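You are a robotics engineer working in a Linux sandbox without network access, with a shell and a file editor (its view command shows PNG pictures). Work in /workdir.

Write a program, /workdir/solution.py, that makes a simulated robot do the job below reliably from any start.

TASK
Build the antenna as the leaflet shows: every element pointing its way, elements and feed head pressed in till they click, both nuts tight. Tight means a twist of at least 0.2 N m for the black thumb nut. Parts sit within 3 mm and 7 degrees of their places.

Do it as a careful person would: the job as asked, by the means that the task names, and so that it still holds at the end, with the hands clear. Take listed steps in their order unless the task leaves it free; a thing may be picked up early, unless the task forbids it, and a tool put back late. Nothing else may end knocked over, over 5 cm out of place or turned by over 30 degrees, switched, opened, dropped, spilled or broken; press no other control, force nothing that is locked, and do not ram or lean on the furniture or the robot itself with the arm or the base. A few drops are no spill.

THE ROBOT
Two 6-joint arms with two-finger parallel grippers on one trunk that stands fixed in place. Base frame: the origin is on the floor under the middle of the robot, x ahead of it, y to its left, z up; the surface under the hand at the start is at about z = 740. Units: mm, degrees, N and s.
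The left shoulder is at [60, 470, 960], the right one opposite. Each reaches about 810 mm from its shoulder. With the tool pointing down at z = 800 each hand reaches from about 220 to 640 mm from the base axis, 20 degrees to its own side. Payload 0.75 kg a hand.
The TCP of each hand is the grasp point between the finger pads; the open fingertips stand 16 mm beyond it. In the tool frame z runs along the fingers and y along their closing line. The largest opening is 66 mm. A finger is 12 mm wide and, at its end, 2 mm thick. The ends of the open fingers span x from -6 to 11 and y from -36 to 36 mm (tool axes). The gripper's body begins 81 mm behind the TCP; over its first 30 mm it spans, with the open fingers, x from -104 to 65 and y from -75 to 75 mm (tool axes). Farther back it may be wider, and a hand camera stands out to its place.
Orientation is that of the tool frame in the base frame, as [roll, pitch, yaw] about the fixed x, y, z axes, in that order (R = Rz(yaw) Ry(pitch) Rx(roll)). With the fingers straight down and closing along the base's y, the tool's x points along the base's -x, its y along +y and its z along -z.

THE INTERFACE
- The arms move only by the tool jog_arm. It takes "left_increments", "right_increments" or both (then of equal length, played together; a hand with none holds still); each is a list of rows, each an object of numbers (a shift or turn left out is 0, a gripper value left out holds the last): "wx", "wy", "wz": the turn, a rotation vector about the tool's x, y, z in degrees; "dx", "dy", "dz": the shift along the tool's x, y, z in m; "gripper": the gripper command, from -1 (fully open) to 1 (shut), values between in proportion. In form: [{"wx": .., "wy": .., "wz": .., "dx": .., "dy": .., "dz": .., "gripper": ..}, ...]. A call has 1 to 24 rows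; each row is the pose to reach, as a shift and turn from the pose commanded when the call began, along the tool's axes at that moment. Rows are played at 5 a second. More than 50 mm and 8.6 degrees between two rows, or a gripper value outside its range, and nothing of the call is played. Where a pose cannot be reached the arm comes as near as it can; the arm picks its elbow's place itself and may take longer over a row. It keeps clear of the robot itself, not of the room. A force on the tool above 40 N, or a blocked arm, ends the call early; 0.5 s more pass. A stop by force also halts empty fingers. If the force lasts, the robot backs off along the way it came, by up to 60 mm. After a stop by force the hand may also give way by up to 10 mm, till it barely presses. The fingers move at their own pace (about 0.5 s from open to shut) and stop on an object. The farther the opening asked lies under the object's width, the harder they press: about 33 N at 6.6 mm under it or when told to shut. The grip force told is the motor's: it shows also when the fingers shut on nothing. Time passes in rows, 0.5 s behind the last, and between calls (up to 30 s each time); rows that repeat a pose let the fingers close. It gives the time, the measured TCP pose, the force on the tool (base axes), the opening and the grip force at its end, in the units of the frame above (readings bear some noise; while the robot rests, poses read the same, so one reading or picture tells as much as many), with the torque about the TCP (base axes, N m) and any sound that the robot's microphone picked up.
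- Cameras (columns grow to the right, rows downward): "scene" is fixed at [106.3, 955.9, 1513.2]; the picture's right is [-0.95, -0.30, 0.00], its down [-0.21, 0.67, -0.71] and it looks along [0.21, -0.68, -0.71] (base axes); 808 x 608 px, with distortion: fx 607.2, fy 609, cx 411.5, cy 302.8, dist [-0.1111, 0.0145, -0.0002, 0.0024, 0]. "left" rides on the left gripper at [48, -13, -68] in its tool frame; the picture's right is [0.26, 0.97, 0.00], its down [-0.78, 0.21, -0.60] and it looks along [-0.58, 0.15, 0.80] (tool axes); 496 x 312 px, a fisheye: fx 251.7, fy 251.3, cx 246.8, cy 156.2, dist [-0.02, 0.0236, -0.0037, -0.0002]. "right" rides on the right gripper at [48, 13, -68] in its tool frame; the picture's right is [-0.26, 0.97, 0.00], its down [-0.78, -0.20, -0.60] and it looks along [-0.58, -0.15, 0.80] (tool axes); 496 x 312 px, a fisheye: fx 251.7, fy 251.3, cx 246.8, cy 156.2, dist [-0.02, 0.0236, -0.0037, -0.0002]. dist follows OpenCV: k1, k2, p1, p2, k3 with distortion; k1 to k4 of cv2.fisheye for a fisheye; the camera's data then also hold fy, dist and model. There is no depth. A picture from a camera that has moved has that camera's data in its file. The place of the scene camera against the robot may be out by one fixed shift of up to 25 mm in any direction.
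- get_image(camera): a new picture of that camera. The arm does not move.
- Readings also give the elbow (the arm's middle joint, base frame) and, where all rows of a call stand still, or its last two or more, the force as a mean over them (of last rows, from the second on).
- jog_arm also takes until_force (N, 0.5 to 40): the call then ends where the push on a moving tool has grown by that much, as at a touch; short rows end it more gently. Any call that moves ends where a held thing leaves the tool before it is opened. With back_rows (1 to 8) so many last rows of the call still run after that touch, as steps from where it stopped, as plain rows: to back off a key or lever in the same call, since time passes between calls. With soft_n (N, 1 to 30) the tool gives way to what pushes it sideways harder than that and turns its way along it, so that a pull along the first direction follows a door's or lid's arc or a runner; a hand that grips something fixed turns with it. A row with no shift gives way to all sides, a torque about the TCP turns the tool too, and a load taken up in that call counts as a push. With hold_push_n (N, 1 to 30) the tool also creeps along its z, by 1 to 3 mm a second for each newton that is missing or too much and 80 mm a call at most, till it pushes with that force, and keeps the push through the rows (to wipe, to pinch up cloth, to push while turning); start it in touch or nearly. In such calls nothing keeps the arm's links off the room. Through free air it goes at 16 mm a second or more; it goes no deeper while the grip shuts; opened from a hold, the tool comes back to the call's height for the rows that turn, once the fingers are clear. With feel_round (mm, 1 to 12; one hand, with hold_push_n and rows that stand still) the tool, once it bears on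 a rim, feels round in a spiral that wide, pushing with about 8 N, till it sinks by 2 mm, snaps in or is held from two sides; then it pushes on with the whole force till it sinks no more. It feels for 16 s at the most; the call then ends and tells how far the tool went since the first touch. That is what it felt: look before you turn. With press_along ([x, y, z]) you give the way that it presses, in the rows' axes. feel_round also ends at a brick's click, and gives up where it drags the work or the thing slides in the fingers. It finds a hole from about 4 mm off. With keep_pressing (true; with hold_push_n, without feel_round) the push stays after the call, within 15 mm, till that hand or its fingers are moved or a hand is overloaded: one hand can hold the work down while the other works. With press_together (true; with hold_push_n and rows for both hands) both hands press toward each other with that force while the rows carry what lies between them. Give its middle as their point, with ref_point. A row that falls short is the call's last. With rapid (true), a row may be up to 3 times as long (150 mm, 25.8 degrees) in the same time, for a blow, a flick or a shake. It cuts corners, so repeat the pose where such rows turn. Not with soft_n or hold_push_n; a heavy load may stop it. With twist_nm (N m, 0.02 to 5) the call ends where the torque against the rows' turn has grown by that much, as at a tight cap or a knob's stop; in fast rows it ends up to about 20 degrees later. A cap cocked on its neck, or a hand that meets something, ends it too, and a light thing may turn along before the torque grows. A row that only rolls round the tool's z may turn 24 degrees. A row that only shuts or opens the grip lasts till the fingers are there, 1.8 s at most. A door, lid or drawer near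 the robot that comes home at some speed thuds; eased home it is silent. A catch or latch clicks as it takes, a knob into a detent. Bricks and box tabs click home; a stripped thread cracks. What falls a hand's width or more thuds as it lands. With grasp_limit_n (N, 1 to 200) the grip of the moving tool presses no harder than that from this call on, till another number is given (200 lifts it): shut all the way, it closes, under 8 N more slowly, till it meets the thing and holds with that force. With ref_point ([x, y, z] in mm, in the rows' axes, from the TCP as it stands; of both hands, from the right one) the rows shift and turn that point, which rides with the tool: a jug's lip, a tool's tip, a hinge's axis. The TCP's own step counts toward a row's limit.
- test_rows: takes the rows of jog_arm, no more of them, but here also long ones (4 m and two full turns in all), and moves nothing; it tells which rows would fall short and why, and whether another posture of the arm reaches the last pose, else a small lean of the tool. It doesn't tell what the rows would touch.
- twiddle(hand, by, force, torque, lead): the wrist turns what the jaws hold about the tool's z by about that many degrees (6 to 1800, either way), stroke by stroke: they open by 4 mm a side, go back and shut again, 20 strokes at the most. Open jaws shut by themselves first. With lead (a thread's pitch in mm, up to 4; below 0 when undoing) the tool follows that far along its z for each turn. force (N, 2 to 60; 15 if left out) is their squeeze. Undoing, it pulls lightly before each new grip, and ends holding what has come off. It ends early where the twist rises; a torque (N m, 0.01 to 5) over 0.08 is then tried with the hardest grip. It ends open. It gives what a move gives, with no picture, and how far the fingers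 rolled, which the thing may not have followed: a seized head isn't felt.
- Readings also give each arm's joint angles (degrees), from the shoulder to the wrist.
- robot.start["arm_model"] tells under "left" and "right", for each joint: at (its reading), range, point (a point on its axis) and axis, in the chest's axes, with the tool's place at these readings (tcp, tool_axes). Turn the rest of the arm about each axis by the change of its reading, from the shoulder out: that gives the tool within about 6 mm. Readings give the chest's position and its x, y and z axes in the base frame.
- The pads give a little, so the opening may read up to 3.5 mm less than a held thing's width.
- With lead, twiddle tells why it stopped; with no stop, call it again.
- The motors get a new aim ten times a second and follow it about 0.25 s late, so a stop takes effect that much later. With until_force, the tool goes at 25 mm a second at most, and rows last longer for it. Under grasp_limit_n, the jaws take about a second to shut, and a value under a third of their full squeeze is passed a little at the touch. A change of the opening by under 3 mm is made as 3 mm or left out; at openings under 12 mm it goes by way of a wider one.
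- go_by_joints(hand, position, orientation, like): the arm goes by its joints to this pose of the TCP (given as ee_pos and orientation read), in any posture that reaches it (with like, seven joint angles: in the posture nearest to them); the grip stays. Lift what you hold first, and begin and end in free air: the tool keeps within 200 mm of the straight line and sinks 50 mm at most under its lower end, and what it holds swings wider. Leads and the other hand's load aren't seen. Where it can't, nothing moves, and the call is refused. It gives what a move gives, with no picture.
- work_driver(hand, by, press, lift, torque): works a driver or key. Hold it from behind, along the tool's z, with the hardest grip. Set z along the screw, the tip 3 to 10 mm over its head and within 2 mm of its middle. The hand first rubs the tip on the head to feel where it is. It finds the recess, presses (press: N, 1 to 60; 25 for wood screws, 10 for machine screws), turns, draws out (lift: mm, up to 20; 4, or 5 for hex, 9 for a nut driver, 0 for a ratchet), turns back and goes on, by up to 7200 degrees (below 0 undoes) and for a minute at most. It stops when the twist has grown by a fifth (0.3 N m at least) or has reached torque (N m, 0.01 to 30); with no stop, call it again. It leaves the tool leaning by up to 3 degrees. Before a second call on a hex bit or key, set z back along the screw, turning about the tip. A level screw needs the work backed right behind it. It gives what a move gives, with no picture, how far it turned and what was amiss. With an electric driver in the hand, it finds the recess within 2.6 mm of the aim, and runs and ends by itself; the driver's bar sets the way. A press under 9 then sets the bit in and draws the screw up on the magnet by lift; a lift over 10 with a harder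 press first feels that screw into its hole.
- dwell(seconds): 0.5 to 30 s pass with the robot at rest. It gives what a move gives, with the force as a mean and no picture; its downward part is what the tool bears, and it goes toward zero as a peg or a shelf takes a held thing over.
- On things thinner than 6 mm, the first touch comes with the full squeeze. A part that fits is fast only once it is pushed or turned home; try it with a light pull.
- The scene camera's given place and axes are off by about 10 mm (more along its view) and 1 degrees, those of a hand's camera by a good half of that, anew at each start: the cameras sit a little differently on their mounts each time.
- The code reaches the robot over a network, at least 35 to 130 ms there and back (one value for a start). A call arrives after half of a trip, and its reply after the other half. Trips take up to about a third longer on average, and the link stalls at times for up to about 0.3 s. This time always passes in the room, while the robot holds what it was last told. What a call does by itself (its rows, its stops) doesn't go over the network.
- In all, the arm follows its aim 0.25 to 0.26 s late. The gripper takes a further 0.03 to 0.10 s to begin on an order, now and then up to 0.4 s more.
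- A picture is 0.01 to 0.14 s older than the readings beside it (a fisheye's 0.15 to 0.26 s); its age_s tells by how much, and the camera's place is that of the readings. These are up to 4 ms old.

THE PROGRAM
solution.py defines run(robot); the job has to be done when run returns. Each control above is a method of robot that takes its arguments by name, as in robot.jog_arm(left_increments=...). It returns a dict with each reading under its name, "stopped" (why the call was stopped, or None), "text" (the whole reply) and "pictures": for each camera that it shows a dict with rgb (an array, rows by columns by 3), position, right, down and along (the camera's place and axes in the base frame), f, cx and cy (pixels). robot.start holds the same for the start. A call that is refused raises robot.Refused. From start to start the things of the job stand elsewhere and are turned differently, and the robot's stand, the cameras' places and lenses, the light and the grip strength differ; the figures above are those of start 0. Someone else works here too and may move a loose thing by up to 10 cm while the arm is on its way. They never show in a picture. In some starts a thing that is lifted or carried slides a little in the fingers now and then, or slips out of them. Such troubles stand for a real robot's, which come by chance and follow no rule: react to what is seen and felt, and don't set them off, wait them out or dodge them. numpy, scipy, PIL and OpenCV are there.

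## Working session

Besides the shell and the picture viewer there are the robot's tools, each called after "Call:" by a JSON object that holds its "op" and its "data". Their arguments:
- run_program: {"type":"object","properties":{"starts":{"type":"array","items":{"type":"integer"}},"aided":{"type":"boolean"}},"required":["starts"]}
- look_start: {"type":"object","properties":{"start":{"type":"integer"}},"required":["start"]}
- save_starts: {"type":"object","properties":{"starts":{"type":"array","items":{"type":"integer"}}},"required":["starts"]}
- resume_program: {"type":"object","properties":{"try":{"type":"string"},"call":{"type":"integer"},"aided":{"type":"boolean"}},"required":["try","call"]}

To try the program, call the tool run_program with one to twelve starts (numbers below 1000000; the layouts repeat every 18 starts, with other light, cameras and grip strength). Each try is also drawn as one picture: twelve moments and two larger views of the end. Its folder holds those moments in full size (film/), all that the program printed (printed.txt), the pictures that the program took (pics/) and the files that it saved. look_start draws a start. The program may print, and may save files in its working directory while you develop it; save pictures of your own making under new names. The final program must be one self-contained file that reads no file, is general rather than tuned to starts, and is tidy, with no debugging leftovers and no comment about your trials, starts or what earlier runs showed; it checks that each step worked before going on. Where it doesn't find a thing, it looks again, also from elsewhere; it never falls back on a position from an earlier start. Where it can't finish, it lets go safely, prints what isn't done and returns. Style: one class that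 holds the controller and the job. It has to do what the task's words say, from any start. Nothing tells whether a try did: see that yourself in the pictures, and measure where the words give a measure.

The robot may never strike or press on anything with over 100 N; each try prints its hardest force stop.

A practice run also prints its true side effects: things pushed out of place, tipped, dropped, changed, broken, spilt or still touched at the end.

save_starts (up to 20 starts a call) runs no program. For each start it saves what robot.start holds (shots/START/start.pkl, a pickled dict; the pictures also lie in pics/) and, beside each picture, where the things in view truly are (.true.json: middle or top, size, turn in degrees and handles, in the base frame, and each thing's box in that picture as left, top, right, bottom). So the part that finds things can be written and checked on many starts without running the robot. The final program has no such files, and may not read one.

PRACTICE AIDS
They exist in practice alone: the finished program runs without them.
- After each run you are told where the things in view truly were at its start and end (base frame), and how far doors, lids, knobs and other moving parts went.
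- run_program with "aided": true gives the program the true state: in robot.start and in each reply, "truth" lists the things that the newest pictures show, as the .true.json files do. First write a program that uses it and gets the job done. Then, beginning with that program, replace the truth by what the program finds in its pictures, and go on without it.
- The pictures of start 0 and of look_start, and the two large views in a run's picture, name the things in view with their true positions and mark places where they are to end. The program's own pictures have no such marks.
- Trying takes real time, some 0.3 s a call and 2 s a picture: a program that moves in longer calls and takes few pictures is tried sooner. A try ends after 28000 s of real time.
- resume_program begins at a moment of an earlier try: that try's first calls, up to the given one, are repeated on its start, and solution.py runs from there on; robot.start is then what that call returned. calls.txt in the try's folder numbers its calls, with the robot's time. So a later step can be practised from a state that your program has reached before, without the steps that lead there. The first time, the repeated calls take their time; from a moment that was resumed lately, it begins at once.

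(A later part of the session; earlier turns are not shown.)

```bash
cd /workdir; for k in 18 19 20 21 22 23; do echo "--- $k"; grep "^!!\|^== ck" runs/033_start$k/notes.txt | cut -c1-110 | awk '/^== ck/{printf "[%s %s %s] ", $5,$6,$(NF-3); last=$0; next} {print "\n" $0} END{print "\n" last}' | uniq -c | cut -c1-400; done
```

```text
--- 18
      1 [t=197 real=213 t=197] 
      1 !! the purple element cannot be brought to its place
      1 [0 red t=518] 
      1 !! the orange element has shifted in the left hand
      1 [1 orange t=643] [2 yellow t=758] [3 green t=869] [4 blue t=983] 
      1 !! the purple element did not snap in
      1 
      1 !! the purple element did not snap in
      1 
      1 !! the purple element did not snap in
      1 
      1 !! the purple element did not snap in
      1 
      1 !! the purple element did not snap in
      1 
      1 !! the purple element cannot be brought to its place
      1 
      1 !! the purple element cannot be brought to its place
      1 
      1 !! the purple element cannot be brought to its place
      1 
      1 !! the purple element cannot be brought to its place
      1 
      1 !! the purple element cannot be brought to its place
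      1 
      1 !! the purple element cannot be brought to its place
      1 
      1 !! the purple element cannot be brought to its place
      1 
      1 !! the left hand finds no place to lay its part down
      1 
      1 !! the left hand finds no place to lay its part down
      1 
      1 !! the left hand finds no place to lay its part down
      1 
      1 !! Not done: purple element, brass spacer, white spacer, many upper boom, black nut, black nut, red element, o
      1 
      1 == ck 464 step 4 blue element t=983 real=1085 cpu=127 view=77
--- 19
      1 [t=198 real=211 t=198] [0 red t=490] [1 orange t=613] [2 yellow t=747] [3 green t=855] [4 blue t=1018] [5 purple t=1125] [6 brass t=1179] [7 white t=1229] [8 many t=1284] [9 black t=1591] 
      1 !! the left arm was stopped: stopped in row 22 (left hand): the arm was blocked (hand on something outside); t
      1 
      1 !! the left arm was stopped: stopped in row 22 (left hand): the arm was blocked (hand on something outside); t
      1 
      1 !! the left arm was stopped: stopped in row 22 (left hand): the arm was blocked (hand on something outside); t
      1 [10 black t=1899] [11 red t=2001] [12 orange t=2121] [13 yellow t=2210] [14 green t=2300] [15 blue t=2396] [16 purple t=2540] [17 white t=2624] 
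      1 !! The antenna is built.
      1 
      1 == ck 1289 step 17 white feed head t=2624 real=2573 cpu=127 view=156
--- 20
      1 [t=198 real=224 t=198] [0 red t=416] [1 orange t=463] [2 yellow t=668] [3 green t=797] 
      1 !! the blue element did not snap in
      1 
      1 !! the blue element did not snap in
      1 [4 blue t=1131] [5 purple t=1241] [6 brass t=1292] [7 white t=1368] 
      1 !! the left arm finds no free way
      1 
      1 !! the left arm was stopped: stopped in row 7 (left hand): the force on the tool passed its limit at 40 N (the
      1 
      1 !! the left arm finds no free way
      1 
      1 !! the left arm was stopped: stopped in row 5 (left hand): the held thing left the tool; the commanded pose is
      1 
      1 !! the many upper boom slipped out of the left hand
      1 
      1 !! the left arm finds no free way
      1 
      1 !! the left arm was stopped: stopped in row 7 (left hand): the arm was blocked; the commanded pose is now the 
      1 
      1 !! the left arm finds no free way
      1 
      1 !! the many upper boom slipped out of the left hand
      1 
      1 !! the left arm finds no free way
      1 
      1 !! the left arm was stopped: stopped in row 5 (left hand): the arm was blocked; the commanded pose is now the 
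      1 
      1 !! the left arm finds no free way
      1 
      1 !! the left arm was stopped: stopped in row 7 (left hand): the force on the tool passed its limit at 40 N (the
      1 
      1 !! the left arm finds no free way
      1 
      1 !! the left arm was stopped: stopped in row 5 (left hand): the force on the tool passed its limit at 51 N (the
      1 
      1 !! the left arm finds no free way
      1 
      1 !! the many upper boom slipped out of the left hand
      1 
      1 !! the many upper boom is not to be found
      1 
      1 !! the left arm was stopped: stopped in row 9 (left hand): the force on the tool passed its limit at 40 N (the
      1 
      1 !! the left arm was stopped: stopped in row 6 (left hand): the force on the tool passed its limit at 43 N (the
      1 
      1 !! the left arm finds no free way
      1 
      1 !! the many upper boom slipped out of the left hand
      1 
      1 !! Not done: many upper boom, black nut, black nut, red element, orange element, yellow element, green element
      1 
      1 == ck 683 step 7 white spacer t=1368 real=1481 cpu=105 view=104
--- 21
      1 [t=197 real=221 t=197] [0 red t=462] 
      1 !! the orange element did not snap in
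      1 [1 orange t=693] [2 yellow t=808] 
      1 !! the green element has shifted in the left hand
      1 
      1 !! the green element did not snap in
      1 
      1 !! the green element did not snap in
      1 
      1 !! the green element did not snap in
      1 [3 green t=1247] 
      1 !! the blue element did not snap in
      1 
      1 !! the blue element did not snap in
      1 [4 blue t=1615] 
      1 !! the purple element did not snap in
      1 
      1 !! the purple element did not snap in
      1 [5 purple t=1899] [6 brass t=1969] [7 white t=2038] 
      1 !! the right arm was stopped: stopped in row 11 (right hand): the held thing left the tool; the commanded pose
      1 
      1 !! the many upper boom slipped out of the right hand
      1 
      1 !! the left arm finds no free way
      1 
      1 !! the left arm finds no free way
      1 
      1 !! the left arm finds no free way
      1 
      1 !! the left arm finds no free way
      1 
      1 !! the left arm finds no free way
      1 
      1 !! the many upper boom has shifted in the left hand
      1 
      1 !! the left hand missed the many upper boom
      1 
      1 !! the left hand missed the many upper boom
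      1 
      1 !! the left hand missed the many upper boom
      1 
      1 !! the many upper boom has shifted in the left hand
      1 [8 many t=2622] 
      1 !! the left arm was stopped: stopped in row 2 (left hand): the force on the tool passed its limit at 40 N (the
      1 
      1 !! the left arm was stopped: stopped in row 2 (left hand): the force on the tool passed its limit at 40 N (the
      1 
      1 !! the left arm was stopped: stopped in row 2 (left hand): the force on the tool passed its limit at 40 N (the
      1 [9 black t=2950] 
      1 !! the left arm was stopped: stopped in row 22 (left hand): the arm was blocked (hand on something outside); t
      1 
      1 !! the left arm was stopped: stopped in row 22 (left hand): the arm was blocked (hand on something outside); t
      1 
      1 !! the left arm was stopped: stopped in row 22 (left hand): the arm was blocked (hand on something outside); t
      1 
      1 !! the left arm was stopped: stopped in row 22 (left hand): the arm was blocked (hand on something outside); t
      1 
      1 !! the left arm was stopped: stopped in row 22 (left hand): the arm was blocked (hand on something outside); t
      1 
      1 !! the left arm was stopped: stopped in row 22 (left hand): the arm was blocked (hand on something outside); t
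      1 
      1 !! the nut is not tight
      1 
      1 !! the nut is not tight
      1 
      1 !! the nut is not tight
      1 
      1 !! the nut is not tight
      1 
      1 !! the nut is not tight
      1 
      1 !! the nut is not tight
      1 
      1 !! Not done: black nut, red element, orange element, yellow element, green element, blue element, purple eleme
      1 
      1 == ck 1419 step 9 black nut t=2950 real=2882 cpu=179 view=185
--- 22
      1 [t=197 real=221 t=197] [0 red t=387] [1 orange t=485] [2 yellow t=610] [3 green t=738] [4 blue t=830] [5 purple t=938] [6 brass t=997] [7 white t=1050] [8 many t=1102] 
      1 !! the left arm was stopped: stopped in row 2 (left hand): the force on the tool passed its limit at 40 N (the
      1 
      1 !! the left arm was stopped: stopped in row 2 (left hand): the force on the tool passed its limit at 40 N (the
      1 
      1 !! the left arm was stopped: stopped in row 2 (left hand): the force on the tool passed its limit at 40 N (the
      1 [9 black t=1406] 
      1 !! the left arm was stopped: stopped in row 22 (left hand): the arm was blocked (hand on something outside); t
      1 
      1 !! the left arm was stopped: stopped in row 22 (left hand): the arm was blocked; the commanded pose is now the
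      1 
      1 !! the left arm was stopped: stopped in row 22 (left hand): the arm was blocked (hand on something outside); t
      1 
      1 !! the left arm was stopped: stopped in row 22 (left hand): the arm was blocked (hand on something outside); t
      1 
      1 !! the left arm was stopped: stopped in row 22 (left hand): the arm was blocked; the commanded pose is now the
      1 [10 black t=1700] [11 red t=1781] [12 orange t=1918] [13 yellow t=2089] [14 green t=2223] [15 blue t=2357] [16 purple t=2442] [17 white t=2545] 
      1 !! The antenna is built.
      1 
      1 == ck 1295 step 17 white feed head t=2545 real=2533 cpu=129 view=156
--- 23
      1 [t=267 real=279 t=267] [0 red t=541] [1 orange t=641] [2 yellow t=756] [3 green t=873] [4 blue t=971] [5 purple t=1077] [6 brass t=1139] [7 white t=1188] [8 many t=1258] 
      1 !! the left arm was stopped: stopped in row 2 (left hand): the force on the tool passed its limit at 40 N (the
      1 
      1 !! the left arm was stopped: stopped in row 2 (left hand): the force on the tool passed its limit at 40 N (the
      1 
      1 !! the left arm was stopped: stopped in row 2 (left hand): the force on the tool passed its limit at 40 N (the
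      1 
      1 !! the left arm was stopped: stopped in row 2 (left hand): the force on the tool passed its limit at 40 N (the
      1 
      1 !! the left arm was stopped: stopped in row 2 (left hand): the force on the tool passed its limit at 40 N (the
      1 [9 black t=1572] 
      1 !! the left arm was stopped: stopped in row 22 (left hand): the arm was blocked; the commanded pose is now the
      1 
      1 !! the left arm was stopped: stopped in row 22 (left hand): the arm was blocked (hand on something outside); t
      1 
      1 !! the left arm was stopped: stopped in row 21 (left hand): the arm was blocked; the commanded pose is now the
      1 
      1 !! the left arm was stopped: stopped in row 22 (left hand): the arm was blocked (hand on something outside); t
      1 
      1 !! the left arm was stopped: stopped in row 22 (left hand): the arm was blocked (hand on something outside); t
      1 [10 black t=1896] [11 red t=1988] [12 orange t=2108] [13 yellow t=2226] 
      1 !! the green element did not snap in
      1 [14 green t=2454] 
      1 !! the blue element did not snap in
      1 
      1 !! the blue element did not snap in
      1 
      1 !! the blue element has shifted in the left hand
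      1 
      1 !! the blue element did not snap in
      1 [15 blue t=2926] [16 purple t=3005] 
      1 !! the white feed head has shifted in the left hand
      1 [17 white t=3151] 
      1 !! The antenna is built.
      1 
      1 == ck 1588 step 17 white feed head t=3151 real=3030 cpu=174 view=192
```

View /workdir/runs/033_start19/film.png

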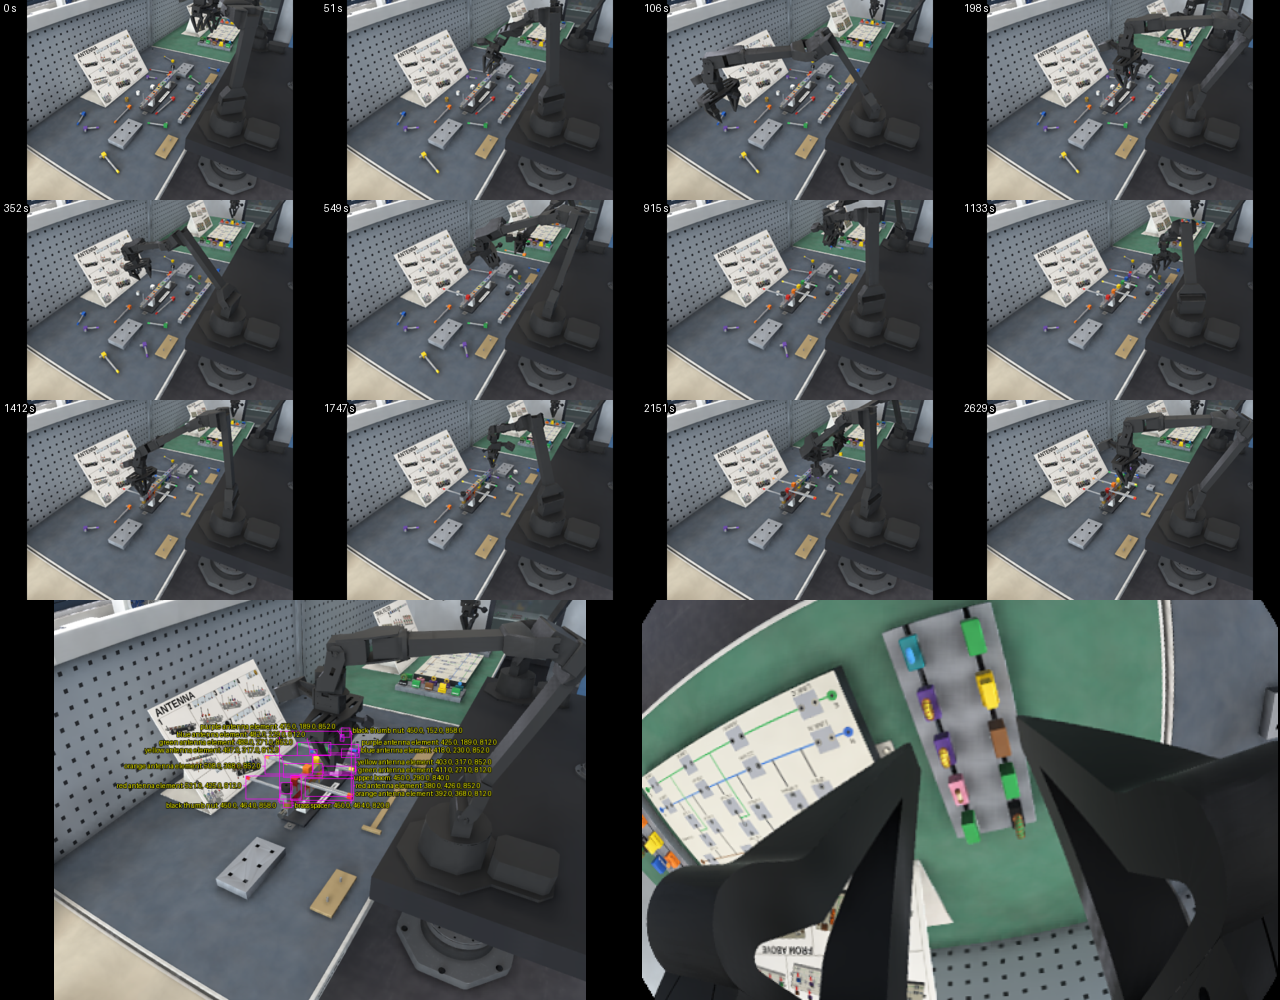

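```bash
cd /workdir; ls runs/033_start19; sed -n '/^== ck.*step 8/,/^== ck.*step 10/p' runs/033_start22/notes.txt | cut -c1-260 | grep -v trace | head -70
```

```text
calls.txt
ck
film
film.png
notes.txt
pics
printed.txt
solution.py
views
== ck 592 step 8 many upper boom t=1102 real=1168 cpu=92 view=95
 #592 route black nut18 0.3 l w25 p[0.0, 0.0, -2.5] z[0.0, 0.0, -1.0] y[-1.0, 0.3, 0.0] 
  v96 confirm True [-0.0, -0.0, 0.2, 0.0, -0.0, 0.4] head 0.1 flat 0.92/36 free 0.92 last 0.92/36
  v97 confirm True [-0.6, -0.0, 0.9, 0.0, 0.0, -1.2] head 1.1 flat 0.94/96 free 0.94 last 0.96/60
  #602 grip left 24.5 moved [1.2, -0.7, 0.0, 0.2, 0.3, 0.2]
 #603 route black nut18 0.3 l w25 p[0.2, 0.7, -2.7] z[0.0, 0.0, -1.0] y[-1.0, 0.3, 0.0] 
  v98 load own [-0.1, 0.1, 0.3, 0.1, -0.1, -0.0] sc 0.88/63 
   site [-0.2, -0.0, 0.0, -0.0, 0.0, 0.0] sc 0.96/54
  v99 load own [-0.0, -0.0, -0.0, -0.1, 0.0, 0.0] sc 0.82/63 
   site [-0.1, -0.1, -0.1, 0.0, 0.0, 0.0] sc 0.88/52
   #614 jog_arm hold_p=9 feel_r=3 the left went: [0.3, -0.1, -1.6]
   press [0.1, -0.3, 20.8, 0.1, -0.2, -15.1] -> [0.1, -0.0, 4.0, 0.2, -0.4, -19.2] False 24.0
  v100 inspect [0.0, -0.2, -0.1, 0.1, -0.1, 0.0] sc 0.93/60
   stroke left 23 0.0
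   #636 jog_arm stopped in row 2 (left hand): the force on the tool passed its limit at 40 N (the readings are from after the stop)
!! the left arm was stopped: stopped in row 2 (left hand): the force on the tool passed its limit at 40 N (the readings are from after the stop); the commanded pose is now the measured one
   stroke left 23 0.0
   #653 jog_arm stopped in row 2 (left hand): the force on the tool passed its limit at 40 N (the readings are from after the stop)
!! the left arm was stopped: stopped in row 2 (left hand): the force on the tool passed its limit at 40 N (the readings are from after the stop); the commanded pose is now the measured one
   stroke left 23 0.0
   #673 jog_arm stopped in row 2 (left hand): the force on the tool passed its limit at 40 N (the readings are from after the stop)
!! the left arm was stopped: stopped in row 2 (left hand): the force on the tool passed its limit at 40 N (the readings are from after the stop); the commanded pose is now the measured one
   stroke left 23 0.0
   #709 jog_arm twist_=0.15 hold_p=3 stopped in row 23 (left hand): the torque grew by the amount asked
   wring 0.33
   tight h -0.2
== ck 725 step 9 black nut t=1406 real=1500 cpu=94 view=101
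 #725 route black nut17 4.5 r w25 p[-0.5, 1.9, -2.0] z[-0.13, 0.48, -0.87] y[1.0, 0.3, 0.0] 
  v102 confirm True [-0.6, 0.3, 0.3, 0.0, 0.0, 0.2] head 0.1 flat 0.96/34 free 0.96 last 0.96/34
  v103 confirm True [0.2, -0.0, -0.1, -0.0, -0.0, 1.4] head 0.0 flat 0.93/92 free 0.93 last 0.93/58
  #736 grip right 24.8 moved [0.0, 1.2, -0.3, -0.0, -0.1, 0.1]
 #737 route black nut17 2.0 r w25 p[-0.6, 2.1, -2.1] z[-0.13, 0.48, -0.87] y[1.0, 0.3, 0.0] 
  v104 load own [0.2, -0.2, 0.4, -0.1, 0.1, 0.0] sc 0.73/69 
   site [0.3, -0.5, -0.4, -0.1, -0.0, 0.0] sc 0.82/144
  v105 load own [0.1, -0.0, 0.2, -0.2, 0.1, -0.0] sc 0.74/70 
   site [0.2, -0.3, -0.5, -0.1, 0.1, 0.1] sc 0.80/168
   #752 jog_arm hold_p=9 feel_r=3 the right went: [-0.3, 0.1, -5.6] | stopped in row 5 (right hand): sank
   press [0.2, -0.1, 21.9, 0.2, -0.1, -30.3] -> [0.8, 1.4, 6.5, 1.1, -0.2, -29.8] False 24.6
  v106 inspect [0.2, -0.4, -0.2, 0.0, 0.1, 0.0] sc 0.62/58
   stroke left 23 0.0
   #767 jog_arm stopped in row 22 (left hand): the arm was blocked (hand on something outside)
!! the left arm was stopped: stopped in row 22 (left hand): the arm was blocked (hand on something outside); the commanded pose is now the measured one
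   stroke left 23 0.0
   #793 jog_arm stopped in row 22 (left hand): the arm was blocked
!! the left arm was stopped: stopped in row 22 (left hand): the arm was blocked; the commanded pose is now the measured one
   stroke left 23 0.0
   #806 jog_arm stopped in row 22 (left hand): the arm was blocked (hand on something outside)
!! the left arm was stopped: stopped in row 22 (left hand): the arm was blocked (hand on something outside); the commanded pose is now the measured one
   stroke left 23 0.0
   #824 jog_arm stopped in row 22 (left hand): the arm was blocked (hand on something outside)
!! the left arm was stopped: stopped in row 22 (left hand): the arm was blocked (hand on something outside); the commanded pose is now the measured one
   stroke left 23 0.0
   #837 jog_arm stopped in row 22 (left hand): the arm was blocked
!! the left arm was stopped: stopped in row 22 (left hand): the arm was blocked; the commanded pose is now the measured one
   stroke left 23 0.0
   #843 jog_arm twist_=0.15 hold_p=3 stopped in row 23 (left hand): the torque grew by the amount asked
   wring 0.37
   tight h 0.3
== ck 857 step 10 black nut t=1700 real=1752 cpu=97 view=107
```

```bash
cd /workdir; tail -4 runs/033_start19/calls.txt | cut -c1-300; sed -n '622,640p;755,770p' runs/033_start22/calls.txt | cut -c1-220; ls runs/033_start22/film runs/033_start22/pics | head -30; cat dev/off.py | head -60
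```

```text
1287 2622.2 s dwell
1288 2622.4 s get_image
1289 2623.6 s dwell
1290 2628.9 s jog_arm
622 1161.0 s jog_arm
623 1162.3 s jog_arm
624 1170.7 s jog_arm
625 1172.1 s jog_arm
626 1177.5 s jog_arm
627 1178.5 s jog_arm
628 1179.5 s jog_arm
629 1180.5 s jog_arm
630 1181.8 s jog_arm
631 1188.2 s jog_arm
632 1189.6 s jog_arm
633 1195.0 s jog_arm
634 1196.0 s jog_arm
635 1197.0 s jog_arm
636 1198.2 s jog_arm
637 1199.8 s jog_arm
638 1201.3 s jog_arm
639 1202.9 s jog_arm
640 1203.9 s jog_arm
755 1450.2 s dwell
756 1450.3 s get_image
757 1455.9 s jog_arm
758 1457.5 s jog_arm
759 1463.0 s jog_arm
760 1463.9 s jog_arm
761 1465.5 s jog_arm
762 1466.5 s jog_arm
763 1467.5 s jog_arm
764 1468.9 s jog_arm
765 1474.5 s jog_arm
766 1475.8 s jog_arm
767 1480.7 s jog_arm
768 1482.3 s jog_arm
769 1485.4 s jog_arm
770 1487.0 s jog_arm
runs/033_start22/film:
00_0s.png
01_54s.png
02_108s.png
03_241s.png
04_382s.png
05_585s.png
06_852s.png
07_1048s.png
08_1304s.png
09_1694s.png
10_2087s.png
11_2552s.png

runs/033_start22/pics:
000_left.json
000_left.png
000_right.json
000_right.png
000_scene.json
000_scene.png
005_left.json
005_left.png
009_left.json
009_left.png
012_left.json
012_left.png
016_left.json
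016_left.png
020_left.json
from devrun import *
import glob
def rdir(run): return glob.glob(f'/workdir/runs/{run}*')[0]
def load(run,n=None):
    d=rdir(run); n=n or max(int(os.path.basename(p)[:-4]) for p in glob.glob(d+'/ck/*.pkl'))
    return restore(Antenna.__new__(Antenna),f'{d}/ck/{n}.pkl')
def mk(c,d,repose=False):
    v=Record(**d); v.image=v.image.astype('f4'); v.mask=np.full(v.image.shape[:2],1e9,'f4'); P=v.pose; c.pose_view(v)
    if not repose: v.pose=P
    return v
def view(c,run,n,repose=False): return mk(c,pickle.load(open(f'{rdir(run)}/views/{n}.pkl','rb')),repose)
def sviews(c,run): return [mk(c,d) for d in pickle.load(open(rdir(run)+'/survey.pkl','rb'))]
def at(c,v):
    for n,P in v.things:
        if n<len(c.things): c.things[n].pose=P
def over(c,v,s=2,things=None):
    im=canvas(v,s)
    for t in things or c.things:
        if t.pose is not None and t.kind!='shoulders': draw(im,v,t.shape,t.pose,c.screens(t),pitch=3)
    return im
```

```bash
cd /workdir; sed -n '/^== ck.*step 9/,$p' runs/033_start21/notes.txt | cut -c1-200 | grep -v "trace\|^!! the left arm was" | awk '{k=$1" "$2; if($1=="wring"){printf "%s ",$2} else print}' | head -60; for k in 19 22 23; do grep -h "wring\|tight h" runs/033_start$k/notes.txt | tr '\n' ' '; echo; done
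```

```text
== ck 1419 step 9 black nut t=2950 real=2882 cpu=179 view=185
 #1419 route black nut18 4.6 r w25 p[0.0, 2.0, -2.0] z[0.0, 0.5, -0.87] y[-1.0, 0.0, 0.0] 
  v186 confirm True [0.1, 0.2, 0.2, 0.0, 0.0, 0.4] head -0.0 flat 0.90/35 free 0.90 last 0.90/35
  v187 confirm True [0.1, -0.3, 0.3, 0.0, -0.0, 0.8] head 0.3 flat 0.82/88 free 0.82 last 0.78/53
  #1433 grip right 24.5 moved [-0.7, -0.5, -0.3, 0.0, -0.0, -0.1]
 #1434 route black nut18 1.8 r w25 p[0.0, 2.7, -1.4] z[0.0, 0.5, -0.87] y[-1.0, 0.0, 0.0] 
  v188 load own [-0.2, 0.0, -0.1, 0.3, -0.0, -0.0] sc 0.74/57 
   site [-0.2, -0.4, -0.2, 0.0, -0.0, -0.0] sc 0.61/137
  v189 load own [-0.1, -0.0, 0.0, -0.2, -0.1, -0.0] sc 0.73/57 
   site [-0.2, -0.0, -0.3, -0.0, -0.0, -0.0] sc 0.49/102
   #1450 jog_arm hold_p=9 feel_r=3 the right went: [-3.1, -4.5, -6.7] | stopped in row 5 (right hand): sank
   press [0.3, -0.5, 21.6, 0.2, -0.4, -15.1] -> [-0.1, -0.5, 5.6, 2.3, -0.5, -15.2] False 24.0
  v190 inspect [-0.2, -0.3, -0.5, 0.1, -0.1, 0.0] sc 0.76/56
   stroke left 23 0.0
   #1480 jog_arm stopped in row 22 (left hand): the arm was blocked (hand on something outside)
   stroke left 23 0.0
   #1494 jog_arm stopped in row 22 (left hand): the arm was blocked (hand on something outside)
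   stroke left 23 0.0
   #1502 jog_arm stopped in row 22 (left hand): the arm was blocked (hand on something outside)
   stroke left 23 0.0
   #1520 jog_arm stopped in row 22 (left hand): the arm was blocked (hand on something outside)
   stroke left 23 0.0
   #1535 jog_arm stopped in row 22 (left hand): the arm was blocked (hand on something outside)
   stroke left 23 0.0
   #1544 jog_arm stopped in row 22 (left hand): the arm was blocked (hand on something outside)
   stroke left 23 0.0
   #1549 jog_arm twist_=0.15 hold_p=3 stopped in row 23 (left hand): the torque grew by the amount asked
0.21    #1564 jog_arm twist_=0.15 hold_p=3 stopped in row 3 (left hand): the torque grew by the amount asked
0.19    #1580 jog_arm twist_=0.15 hold_p=3 stopped in row 3 (left hand): the torque grew by the amount asked
0.14    #1593 jog_arm twist_=0.15 hold_p=3 stopped in row 3 (left hand): the torque grew by the amount asked
0.13    #1609 jog_arm twist_=0.15 hold_p=3 stopped in row 3 (left hand): the torque grew by the amount asked
0.19    #1625 jog_arm twist_=0.15 hold_p=3 stopped in row 3 (left hand): the torque grew by the amount asked
0.19    #1640 jog_arm twist_=0.15 hold_p=3 stopped in row 3 (left hand): the torque grew by the amount asked
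0.19    #1657 jog_arm twist_=0.15 hold_p=3 stopped in row 3 (left hand): the torque grew by the amount asked
0.18    #1671 jog_arm twist_=0.15 hold_p=3 stopped in row 3 (left hand): the torque grew by the amount asked
0.2    #1686 jog_arm twist_=0.15 hold_p=3 stopped in row 3 (left hand): the torque grew by the amount asked
0.18    #1700 jog_arm twist_=0.15 hold_p=3 stopped in row 3 (left hand): the torque grew by the amount asked
0.15    #1714 jog_arm twist_=0.15 hold_p=3 stopped in row 3 (left hand): the torque grew by the amount asked
!! the nut is not tight
   stroke left 23 0.0
   #1722 jog_arm twist_=0.15 hold_p=3 stopped in row 3 (left hand): the torque grew by the amount asked
0.2    #1736 jog_arm twist_=0.15 hold_p=3 stopped in row 3 (left hand): the torque grew by the amount asked
0.2    settle False 4 [-0.  -0.9  4.8] [-0.4, -0.8, -0.2]
   #1753 jog_arm twist_=0.15 hold_p=3 stopped in row 2 (left hand): the torque grew by the amount asked
0.24    #1767 jog_arm twist_=0.15 hold_p=3 stopped in row 3 (left hand): the torque grew by the amount asked
0.17    #1787 jog_arm twist_=0.15 hold_p=3 stopped in row 3 (left hand): the torque grew by the amount asked
0.18    #1800 jog_arm twist_=0.15 hold_p=3 stopped in row 3 (left hand): the torque grew by the amount asked
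0.15    #1818 jog_arm twist_=0.15 hold_p=3 stopped in row 3 (left hand): the torque grew by the amount asked
0.18    #1831 jog_arm twist_=0.15 hold_p=3 stopped in row 3 (left hand): the torque grew by the amount asked
0.22    #1847 jog_arm twist_=0.15 hold_p=3 stopped in row 3 (left hand): the torque grew by the amount asked
0.18    #1862 jog_arm twist_=0.15 hold_p=3 stopped in row 3 (left hand): the torque grew by the amount asked
0.19    #1877 jog_arm twist_=0.15 hold_p=3 stopped in row 3 (left hand): the torque grew by the amount asked
0.21    #1891 jog_arm twist_=0.15 hold_p=3 stopped in row 3 (left hand): the torque grew by the amount asked
!! the nut is not tight
   stroke left 23 0.0
   #1900 jog_arm twist_=0.15 hold_p=3 stopped in row 3 (left hand): the torque grew by the amount asked
0.21    #1913 jog_arm twist_=0.15 hold_p=3 stopped in row 3 (left hand): the torque grew by the amount asked
0.21    #1926 jog_arm twist_=0.15 hold_p=3 stopped in row 3 (left hand): the torque grew by the amount asked
0.2    #1943 jog_arm twist_=0.15 hold_p=3 stopped in row 3 (left hand): the torque grew by the amount asked
0.2    #1958 jog_arm twist_=0.15 hold_p=3 stopped in row 3 (left hand): the torque grew by the amount asked
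   wring 0.3    tight h -0.2    wring 0.38    tight h -0.0 
   wring 0.33    tight h -0.2    wring 0.37    tight h 0.3 
   wring 0.45    tight h 0.1    wring 0.42    tight h -0.1 
```

```bash
cd /workdir; cat src/e_kin.py; sed -n 1,122p src/c_models.py
```

```text
# ---------------------------------------------------------------- the arms

DOWN = np.diag([-1., 1., -1., 1.])
TIP = move(3.8, 0, 15.6)                    # the grip frame, midway between the fingertips, in the tool frame
UPPER_ARM, FOREARM, HAND, BEND = 305.853, 300., 199.744, 11.227
LOWEST = np.array([-170, -95, 23, -165, 14, -170])
HIGHEST = np.array([170, 66, 170, 165, 121, 170])
SAG = np.array([0, .75, .3, 0, 0, 0])        # how far each joint rests from its aim, friction aside
FRICTION = np.array([.13, .9, .22, .08, .2, .12])   # how far each joint lags behind its aim
CAUTION = np.array([.8, .25, .8, .8, .8, .8])       # the share of that lag that is left out when a nudge turns back
OPEN = 66.
# An arm's errors: joint offsets, give of the wrist joints under the hand's weight, the camera's seat.
USUAL_ERRORS = np.r_[0, -.2, -.15, 0, 0, 0, 0, -.3, 1.2, np.zeros(6)]
ERROR_SPREAD = np.r_[.9, .6, .6, 2, 1.6, 2.7, .3, .4, .3, [.3] * 3, [.2] * 3]


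def links(side, joints):
    """The frames of the six joints (each turns about its own z or y) and of the tool."""
    joints = np.moveaxis(joints, -1, 0)
    frames = [move(60, 470 * side, 960) @ turn('z', joints[0])]
    frames.append(frames[-1] @ turn('y', joints[1] + BEND))
    frames.append(frames[-1] @ move(z=UPPER_ARM) @ turn('y', joints[2] - BEND))
    frames.append(frames[-1] @ move(z=FOREARM) @ turn('z', joints[3]))
    frames.append(frames[-1] @ turn('y', joints[4]))
    frames.append(frames[-1] @ turn('z', joints[5]))
    return frames + [frames[-1] @ move(z=HAND)]


def solve_joints(side, tool):
    """The joint angles for a pose of the tool, elbow up; out of reach, those of the stretched arm."""
    x, y, z = np.moveaxis(tool[..., :3, 3] - HAND * tool[..., :3, 2] - (60, 470 * side, 960), -1, 0)
    cosine = (x * x + y * y + z * z - UPPER_ARM ** 2 - FOREARM ** 2) / (2 * UPPER_ARM * FOREARM)
    elbow = np.arccos(np.clip(cosine, -1, 1))
    shoulder = np.arctan2(np.hypot(x, y), z) - np.arctan2(FOREARM * np.sin(elbow), UPPER_ARM + FOREARM * np.cos(elbow))
    waist, shoulder, elbow = np.degrees([np.arctan2(y, x), shoulder, elbow])
    rest = np.moveaxis(turn('y', -shoulder - elbow) @ turn('z', -waist) @ tool, (-2, -1), (0, 1))
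    wrist = np.arctan2([rest[1, 2], np.hypot(rest[0, 2], rest[1, 2]), rest[2, 1]], [rest[0, 2], rest[2, 2], -rest[2, 0]])
    return np.stack([waist, shoulder - BEND, elbow + BEND, *np.degrees(wrist)], -1)


def leeway(joints):
    """How far the joints are from the nearest of their limits."""
    return np.minimum(joints - LOWEST, HIGHEST - joints).min(-1)


def joint_path(side, stations, pace):
    """Joint angles that lead through the stations, in steps that move the fingertips by about pace."""
    path = [np.array(stations[:1])]
    for a, b in zip(stations, stations[1:]):
        poses = links(side, np.linspace(a, b, 9))[-1] @ TIP
        far, turned = gap(poses[:-1], poses[1:])
        path.append(np.linspace(a, b, int(8 * np.maximum(far, 5 * turned).max() / pace) + 2)[1:])
    return np.vstack(path)


def joint_errors(side, joints, errors):
    """What has to be added to the readings of the joints to get their true angles."""
    frames = links(side, joints)
    lever = apply(frames[5], [-44, -3, 100]) - frames[3][..., :3, 3]
    torques = [.0069 * (lever[..., 0] * link[..., 1, axis] - lever[..., 1] * link[..., 0, axis])
               for link, axis in zip(frames[3:], (2, 1, 2))]
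    return errors[:6] + np.stack([0 * torques[0]] * 3 + torques, -1) * np.r_[0, 0, 0, errors[6:9]]


def grip_pose(side, readings, errors):
    return links(side, readings + joint_errors(side, readings, errors))[-1] @ TIP


def calibrate(arms, boom):
    """Finds the arms' errors and the lower boom's place from all sightings of that boom."""
    def misfit(values):
        pose = move(*values[:2], BOOM_TOP) @ turn('z', values[2])
        rows = [values[2:3]]
        for arm, errors in zip(arms, values[3:].reshape(2, -1)):
            rows.append((errors - USUAL_ERRORS) / ERROR_SPREAD)
            if arm.sightings:
                readings, seen, root = map(np.array, zip(*arm.sightings))
                cameras = grip_pose(arm.side, readings, errors) @ to_pose(errors[9:]) @ arm.mount
                off = np.einsum('nij,nj->ni', root, to_step(inv(cameras @ seen) @ pose))
                size = (off ** 2).sum(1, keepdims=True) / 30 + 1e-9
                rows.append((off * np.sqrt(np.log1p(size) / size)).ravel())
        return np.concatenate(rows)
    values = np.r_[to_step(boom)[[0, 1, 5]], arms[0].errors, arms[1].errors]
    values = least_squares(misfit, values, x_scale='jac', max_nfev=15).x
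    arms[0].errors, arms[1].errors = values[3:].reshape(2, -1)
    return move(*values[:2], BOOM_TOP) @ turn('z', values[2])


# ---------------------------------------------------------------- the kit
# A boom's frame lies on its top face at the red end's stud, with y toward the red end.
# The frame of any other part lies in the middle of its body, with a peg pointing down and a rod along x.

TABLE, BOOM_TOP = 740., 810.
FLOOR = TABLE - BOOM_TOP
BENCH = ((-275, 260), (-730, 400))           # where things may lie, from the red end's stud
SOCKETS = (39., 96., 147., 193., 235., 275.)     # from the red end's stud
FAR_STUD, FEED_SOCKET, STUD_TOP = 312., 349., 57.
NUT_WIDTH, NUT_HEIGHT, TIGHT = 25.6, 17., .2
THREAD = 6.                                  # how high a nut stands before it is screwed down
LENGTHS = (159, 134, 113, 96, 81, 69)
BOOM = box((-10, 10), (-364, 16), (-20, 0))
BANDS = np.array([(0, side * 9.5 - place, 0) for place in SOCKETS for side in (1, -1)])


def boom_marks(sockets):
    marks = []
    for place in sockets:
        marks += outline(square(4, .05) - [0, place, 0], 'black')
    for place, colour in zip(SOCKETS, COLOURS):
        for side, (offset, away) in itertools.product((1, -1), ((7, -1), (12, 1))):
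            corners = np.array([(-10.05, 0, -18), (-10.05, 0, .05), (10.05, 0, .05), (10.05, 0, -18)])
            corners[:, 1] = side * offset - place
            marks += [(a, b, (0, side * away, 0), colour) for a, b in zip(corners, corners[1:])]
    return marks


def lower_boom():
    studs = [(barrel(2.9, (0, STUD_TOP), 12) - [0, place, 0], 'metal') for place in (0, FAR_STUD)]
    return make_shape([(BOOM, 'metal')] + studs, boom_marks(SOCKETS))


def upper_boom():
    marks = boom_marks(SOCKETS + (FEED_SOCKET,))
    for place, height in itertools.product((0, FAR_STUD), (.05, -20.05)):
        marks += outline(ring(3.4, height, 8) - [0, place, 0], 'black')
    return make_shape([(BOOM, 'metal')], marks)


def base_plate():
    return make_shape([(box((-35, 35), (-312, -12), (FLOOR, FLOOR + 8)), 'black')], spacing=6)


def stand():
    solids = [(barrel(8, (16, 36), 12)[:, [0, 2, 1]] - [0, 0, 10], 'metal')]
    solids += [(box((-12, 12), (-12 - place, 12 - place), (FLOOR + 8, -20)), 'metal') for place in (68, 252)]
    solids += [(box((-10, 10), (-10 - place, 10 - place), (FLOOR, FLOOR + 5)), 'metal') for place in (2, 322)]
    return make_shape(solids)


def shoulders():
    return make_shape([(barrel(radius, heights) + [60, 470 * side, 0], 'black') for side in (1, -1)
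                       for radius, heights in ((115, (TABLE, TABLE + 25)), (80, (TABLE + 25, 1030)))], spacing=12)


def element(colour):
    end = LENGTHS[COLOURS.index(colour)] - 9
    return make_shape([(bevelled((9, 9, 8), 1.4), colour), (box((-3.9, 3.9), (-3.9, 3.9), (-20, -8)), 'metal'),
                       (barrel(4, (9, end - 12), 12)[:, ::-1], 'metal'), (barrel(4.7, (end - 12, end), 12)[:, ::-1], colour)])


def feed_head():
    return make_shape([(bevelled((11, 11, 11), 1.7), 'white'), (box((-3.9, 3.9), (-3.9, 3.9), (-25, -11)), 'metal')],
                      outline(ring(3.5, 11.05, 6), 'brass'))


def spacer(paint):
    holes = [mark for end in (10.05, -10.05) for mark in outline(ring(3.4, end, 8), 'black')]
    return make_shape([(barrel(10, (-10, 10), 24), paint)], holes)


def thumb_nut():
    top = NUT_HEIGHT / 2
    return make_shape([(barrel(NUT_WIDTH / 2, (top - 11, top), 24), 'black'), (barrel(8, (-top, top - 11)), 'black')],
                      outline(ring(3.4, top + .05, 8), 'black'))


def slab(width, length, height, along=0.):
    return box((-width / 2, width / 2), (along - length / 2, along + length / 2), (-height, 0))


def fixtures():
    """The other things on the bench: shape (with its frame on its top face), paint, height and number."""
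    def holes(places):
        return [mark for x, y in places for mark in outline(square(4, .05) + [x, y, 0], 'black')]
    rack = make_shape([(slab(80, 150, 22), 'white')], holes(itertools.product((-20, 20), (-50, 0, 50))))
    holder = make_shape([(slab(40, 40, 18), 'white')], holes([(0, 0)]))
    tray = make_shape([(slab(48, 120, 8), 'wood')])
    rest = make_shape([(slab(12, 188, 8), 'wood'), (slab(48, 12, 8, 100), 'wood'), (slab(48, 12, 8, -100), 'wood')])
    return dict(rack=(rack, 'white', 22, 2), holder=(holder, 'white', 18, 1), tray=(tray, 'wood', 8, 2),
                rest=(rest, 'wood', 8, 1))


def leaflet():
    """The leaning board, with its frame in the middle of its lower edge."""
    return make_shape([(apply(turn('y', 30), box((0, 3), (-210, 210), (0, 300))), 'white')], spacing=8)


# ---------------------------------------------------------------- the gripper, in the frame midway between its fingertips

FINGER = {0: ((-4.9, 0), (4.9, 0), (4.9, 1.9), (-4.9, 1.9)), 53: ((-24.2, 5.3), (19, 3), (15.5, 25), (-15.5, 25)),
          63: ((-30, 6.4), (23, 3), (23.5, 22), (20, 29), (-30, 24)), 80: ((-28, 8), (23, 5), (23, 29), (-28, 24))}


def finger_solid(side, width, depths):
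    """A finger between some of its cross sections."""
    return np.array([(x, side * (width / 2 + y), -depth) for depth in depths for x, y in FINGER[depth]])


def finger_outline(width):
    """The edges of the open fingers that the hand's own camera sees against the bench."""
    marks = []
    for side in (-1, 1):
        def corner(x, y, depth):
            return np.array([x, side * (width / 2 - .18 + y), -depth])
        marks += [(corner(-4.2, 0, 0), corner(4.2, 0, 0), (0, -side, .3), 'black'),
                  (corner(-5.26, .1, 1), corner(-19.42, 4.04, 40), (0, -side, 0), 'black'),
                  (corner(5.19, 2.53, 1.5), corner(9.65, 12.46, 24), (1, 0, .5), 'black')]
    return make_shape([], marks)
```

```bash
cd /workdir; grep -l twiddle dev/*.py runs/*/calls.txt 2>/dev/null | head; grep -h "twiddle" runs/*/notes.txt runs/*/printed.txt 2>/dev/null | cut -c1-420 | head -20; sed -n '/^== ck.*step 8/,/^== ck.*step 9/p' runs/033_start21/notes.txt | grep "wring\|tight h\|torque" | cut -c1-200
```

```text
runs/022_start0/calls.txt
   #427 twiddle by=720 force=20 torque=0.3 lead=1.0 fingers rolled: 279.0 | strokes: 4 | stopped: the grip shut on nothing
   #431 twiddle by=720 force=20 torque=0.3 lead=1.0 fingers rolled: 0.0 | strokes: 0 | stopped: the jaws are shut, and hold nothing
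   #435 twiddle by=720 force=20 torque=0.3 lead=1.0 fingers rolled: 0.0 | strokes: 0 | stopped: the jaws are shut, and hold nothing
   #439 twiddle by=720 force=20 torque=0.3 lead=1.0 fingers rolled: 0.0 | strokes: 0 | stopped: the jaws are shut, and hold nothing
   #443 twiddle by=720 force=20 torque=0.3 lead=1.0 fingers rolled: 0.0 | strokes: 0 | stopped: the jaws are shut, and hold nothing
   #447 twiddle by=720 force=20 torque=0.3 lead=1.0 fingers rolled: 0.0 | strokes: 0 | stopped: the jaws are shut, and hold nothing
   #451 twiddle by=720 force=20 torque=0.3 lead=1.0 fingers rolled: 0.0 | strokes: 0 | stopped: the jaws are shut, and hold nothing
   #455 twiddle by=720 force=20 torque=0.3 lead=1.0 fingers rolled: 0.0 | strokes: 0 | stopped: the jaws are shut, and hold nothing
   #532 twiddle by=720 force=20 torque=0.3 lead=1.0 fingers rolled: 0.0 | strokes: 0 | stopped: the grip shut on nothing
   #536 twiddle by=720 force=20 torque=0.3 lead=1.0 fingers rolled: 0.0 | strokes: 0 | stopped: the jaws are shut, and hold nothing
   #540 twiddle by=720 force=20 torque=0.3 lead=1.0 fingers rolled: 0.0 | strokes: 0 | stopped: the jaws are shut, and hold nothing
   #544 twiddle by=720 force=20 torque=0.3 lead=1.0 fingers rolled: 0.0 | strokes: 0 | stopped: the jaws are shut, and hold nothing
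   #548 twiddle by=720 force=20 torque=0.3 lead=1.0 fingers rolled: 0.0 | strokes: 0 | stopped: the jaws are shut, and hold nothing
   #552 twiddle by=720 force=20 torque=0.3 lead=1.0 fingers rolled: 0.0 | strokes: 0 | stopped: the jaws are shut, and hold nothing
   #556 twiddle by=720 force=20 torque=0.3 lead=1.0 fingers rolled: 0.0 | strokes: 0 | stopped: the jaws are shut, and hold nothing
   #560 twiddle by=720 force=20 torque=0.3 lead=1.0 fingers rolled: 0.0 | strokes: 0 | stopped: the jaws are shut, and hold nothing
   #1404 jog_arm twist_=0.15 hold_p=3 stopped in row 22 (left hand): the torque grew by the amount asked
   wring 0.52
   tight h -0.2
```

```bash
cd /workdir; sed -n '/^== ck.*step 4/,$p' runs/033_start18/notes.txt | cut -c1-230 | grep -v "trace\|^!! the left arm was" | head -75
```

```text
== ck 464 step 4 blue element t=983 real=1085 cpu=127 view=77
 #464 route purple element13 19.0 l w18 p[0.0, 0.0, 0.0] z[-0.5, 0.0, -0.87] y[0.0, -1.0, -0.0] ASKEW
  search purple element13 ...
  search purple element13 [320.6, -5.4, 750.3, 90.0, 6.6, -114.7]
  v79 confirm False [8.5, -26.7, -9.7, 87.7, 20.9, 10.6] head -1.1 flat 0.29/51 free 0.71 last 0.71/147
 #471 route purple element13 26.1 r w8 p[30.6, -1.4, 0.4] z[-0.26, -0.93, 0.25] y[0.0, -0.3, -1.0] l w18 p[0.0, 0.0, 0.0] z[-0.5, 0.0, -0.87] y[0.0, -1.0, -0.0] 
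  v80 confirm True [0.4, -0.0, -2.4, 0.1, -0.7, 1.5] head 0.3 flat 0.92/98 free 0.91 last 0.92/98
  v81 confirm True [-0.1, 0.0, -0.0, -0.0, -0.1, -0.1] head 0.3 flat 0.84/217 free 0.84 last 0.80/119
  #487 grip right 6.5 moved [0.8, 0.3, 0.1, -0.2, 0.0, 0.4]
 #488 route purple element13 16.5 r w8 p[31.0, -2.0, 0.5] z[-0.26, -0.93, 0.25] y[0.0, -0.3, -1.0] l w18 p[0.0, 0.0, 0.0] z[-0.5, 0.0, -0.87] y[0.0, -1.0, -0.0] 
  v82 load other [-0.4, -2.0, 0.0, -0.6, 0.3, 0.5] sc 0.84/92 
  #497 grip left 17.1 moved [-0.3, -0.7, 0.0, 0.0, -0.1, 0.1]
 #501 route purple element13 3.5 l w18 p[-0.4, 0.0, -0.7] z[-0.5, -0.0, -0.86] y[0.0, -1.0, -0.0] 
  v83 load own [-0.1, -0.1, -0.4, -0.2, 0.1, 0.9] sc 0.79/51 
   site [0.1, -0.5, -0.1, -0.2, 0.2, -0.1] sc 0.86/301
  v84 load own [0.1, -0.0, 0.1, -0.1, -0.1, 0.0] sc 0.80/52 
   site [0.1, -0.8, 0.0, -0.2, 0.2, 0.0] sc 0.88/287
   #518 jog_arm hold_p=28 feel_r=3 the left went: [0.8, 0.9, -16.8] | stopped in row 5 (left hand): sank
   press [-0.5, 0.2, 16.9, -0.1, -0.1, -0.4] -> [-3.5, 0.7, -4.1, 1.5, 3.0, -0.0] False 17.1
  v86 examine [1.5, -0.8, 5.1, -87.1, -0.3, -3.3] firm False merits [-18, -30, -21, -27, 14, 10] best 0.55/142 29
!! the purple element did not snap in
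 #527 route purple element13 20.5 l w18 p[-2.1, 5.6, 0.5] z[-0.54, 0.84, -0.05] y[0.0, -0.0, -1.0] r w8 p[38.8, -3.9, 3.9] z[-0.5, -0.61, 0.61] y[0.0, 0.7, 0.7] l w18 p[0.0, 0.0, 0.0] z[-0.5, 0.0, -0.87] y[0.0, 1.0, 0.0] 
  v87 load other [1.1, 0.2, 0.3, -1.9, -1.2, -0.2] sc 0.58/96 ex
  #537 grip right 6.8 moved [0.3, 0.5, 0.2, -0.0, -0.0, 0.0]
 #541 route purple element13 11.3 r w8 p[39.6, -3.8, 3.8] z[-0.5, -0.61, 0.61] y[0.0, 0.7, 0.7] l w18 p[0.0, 0.0, 0.0] z[-0.5, 0.0, -0.87] y[0.0, 1.0, 0.0] 
  v88 load other [-0.2, -0.2, -1.3, 2.1, -1.5, 0.2] sc 0.79/92 
  #554 grip left 15.2 moved [0.3, -0.6, 0.2, 0.1, 0.1, -0.1]
 #557 route purple element13 1.5 l w18 p[1.3, 0.0, 3.0] z[-0.51, 0.0, -0.86] y[0.0, 1.0, 0.0] 
  v89 load own [0.8, 0.0, -0.3, -0.0, -0.0, 0.0] sc 0.70/22 
   site [0.5, -0.5, -0.1, -0.2, 0.2, 0.0] sc 0.67/141
  v90 load own [0.0, 0.0, 0.0, -0.0, -0.0, 0.0] sc 0.71/22 
   site [0.8, -0.3, -0.2, -0.2, 0.2, -0.0] sc 0.78/118
   #582 jog_arm hold_p=28 feel_r=3 the left went: [2.9, 2.1, -0.1]
   press [0.1, 0.4, 16.5, -0.1, -0.2, 0.1] -> [-6.2, 1.7, 3.9, 0.4, 1.0, 0.1] False 14.9
  v92 examine [-0.0, 0.5, -3.6, 89.7, -0.3, 0.6] firm False merits [20, 24, 21, 4, 2, 3] best 0.69/139 29
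!! the purple element did not snap in
 #593 route purple element13 20.5 l w18 p[0.6, 6.8, 0.6] z[-0.52, -0.86, -0.01] y[0.0, 0.0, -1.0] r w8 p[38.8, 3.9, 3.9] z[-0.5, 0.61, 0.61] y[0.0, 0.7, -0.7] l w18 p[0.0, 0.0, 0.0] z[-0.5, 0.0, -0.87] y[0.0, 1.0, 0.0] 
  v93 load other [0.7, 0.7, -0.2, -0.4, 0.2, 0.9] sc 0.79/105 ex
  #602 grip right 7.8 moved [-0.3, 1.6, 1.2, -0.2, 0.1, -0.1]
 #606 route purple element13 11.3 r w8 p[40.2, 3.8, 3.8] z[-0.5, 0.61, 0.61] y[0.0, 0.7, -0.7] l w18 p[0.0, 0.0, 0.0] z[-0.5, 0.0, -0.87] y[0.0, 1.0, 0.0] 
  v94 load other [-0.8, 0.0, -0.0, 2.0, 0.6, 1.1] sc 0.81/102 
  #616 grip left 17.1 moved [0.2, 0.2, 0.2, -0.1, -0.0, -0.0]
 #620 route purple element13 2.9 l w18 p[1.0, 0.0, -1.0] z[-0.5, 0.0, -0.87] y[0.0, 1.0, 0.0] 
  v95 load own [0.3, -0.0, -0.2, -0.0, 0.0, 0.1] sc 0.90/25 
   site [0.4, -0.5, -0.3, -0.2, 0.2, 0.0] sc 0.84/91
  v96 load own [-0.1, 0.1, -0.2, -0.0, -0.0, 0.1] sc 0.81/30 
   site [0.4, -0.3, -0.1, -0.2, 0.2, -0.0] sc 0.81/108
   #636 jog_arm hold_p=28 feel_r=3 the left went: [1.2, 0.7, -15.0] | stopped in row 5 (left hand): sank
   press [0.2, -0.5, 15.8, 0.1, 0.0, -0.2] -> [-2.6, 0.3, -2.8, 1.2, 2.8, -0.0] False 17.1
  v98 examine [1.9, 0.6, 2.7, -0.7, -2.7, 0.5] firm True merits [-6, -12, -2, -13, 29, 22] best 0.70/118 29
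!! the purple element did not snap in
 #646 route purple element13 6.3 l w18 p[-1.2, -0.6, -3.2] z[-0.54, 0.02, -0.84] y[0.0, 1.0, 0.0] 
  v99 load own [0.0, 0.0, -0.0, -0.0, 0.0, -0.1] sc 0.87/22 ex
   site [0.8, -0.4, -0.2, -0.2, 0.1, -0.1] sc 0.68/120
  v100 load own [0.0, 0.0, -0.0, -0.0, 0.0, -0.0] sc 0.87/22 
   site [0.7, -0.4, -0.2, -0.2, 0.2, 0.0] sc 0.71/128
   #657 jog_arm hold_p=28 feel_r=3 the left went: [-0.3, -0.7, -0.7]
   press [0.1, -0.4, 16.1, 0.2, 0.1, 0.1] -> [-0.6, 0.6, -0.6, -0.7, 2.4, 1.2] False 16.7
   #661 jog_arm hold_p=30 stopped in row 5 (left hand): the force on the tool passed its limit at 41 N (the readings are from after the stop)
   press [-0.5, 0.6, -0.3, -0.2, 0.5, -0.2] -> [-1.2, 0.9, -0.5, 0.3, 1.5, 0.3] False 17.1
   #664 jog_arm hold_p=30 stopped in row 5 (left hand): the force on the tool passed its limit at 41 N (the readings are from after the stop)
   press [-0.5, 0.4, -0.5, 0.2, 2.8, 0.1] -> [-1.2, 1.0, -0.3, 0.2, 4.4, 0.4] False 17.1
   #667 jog_arm hold_p=30 stopped in row 5 (left hand): the force on the tool passed its limit at 40 N (the readings are from after the stop)
   press [-1.3, 0.5, -0.1, 0.3, -3.0, -0.3] -> [-1.6, 0.9, -0.7, 0.5, -2.0, 0.4] False 17.1
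   #670 jog_arm hold_p=30 
   press [0.1, 0.2, 0.1, 1.9, 6.1, -0.1] -> [-1.3, 0.6, 0.3, 2.1, 7.9, 0.1] False 17.1
  v102 examine [0.4, 0.5, 0.1, -1.2, -7.0, 0.8] firm False merits [-1, -2, -3, -14, 20, 13] best 0.66/97 29
!! the purple element did not snap in
 #681 route purple element13 22.0 l w18 p[-2.0, -1.0, -3.0] z[-0.64, 0.04, -0.77] y[0.0, 1.0, 0.0] r w8 p[38.8, 3.9, 3.9] z[-0.5, 0.61, 0.61] y[0.0, 0.7, -0.7] l w18 p[0.0, 0.0, 0.0] z[-0.5, 0.0, -0.87] y[0.0, -1.0, -0.0] 
  v103 load other [0.2, -1.4, 1.5, 1.0, -0.8, -0.9] sc 0.78/94 ex
  #689 grip right 6.8 moved [0.8, 0.4, 0.5, -0.2, 0.2, 0.0]
 #692 route purple element13 12.4 r w8 p[38.6, 3.1, 3.1] z[-0.5, 0.61, 0.61] y[0.0, 0.7, -0.7] l w18 p[0.0, 0.0, 0.0] z[-0.5, 0.0, -0.87] y[0.0, -1.0, -0.0] 
  v104 load other [-0.3, 0.7, 0.4, 0.3, 0.9, -0.7] sc 0.81/82 
  #700 grip left 17.1 moved [0.9, 0.5, 0.2, -0.1, 0.1, 0.2]
 #704 route purple element13 3.5 l w18 p[-0.8, -0.0, 0.6] z[-0.5, -0.0, -0.87] y[0.0, -1.0, -0.0] 
```

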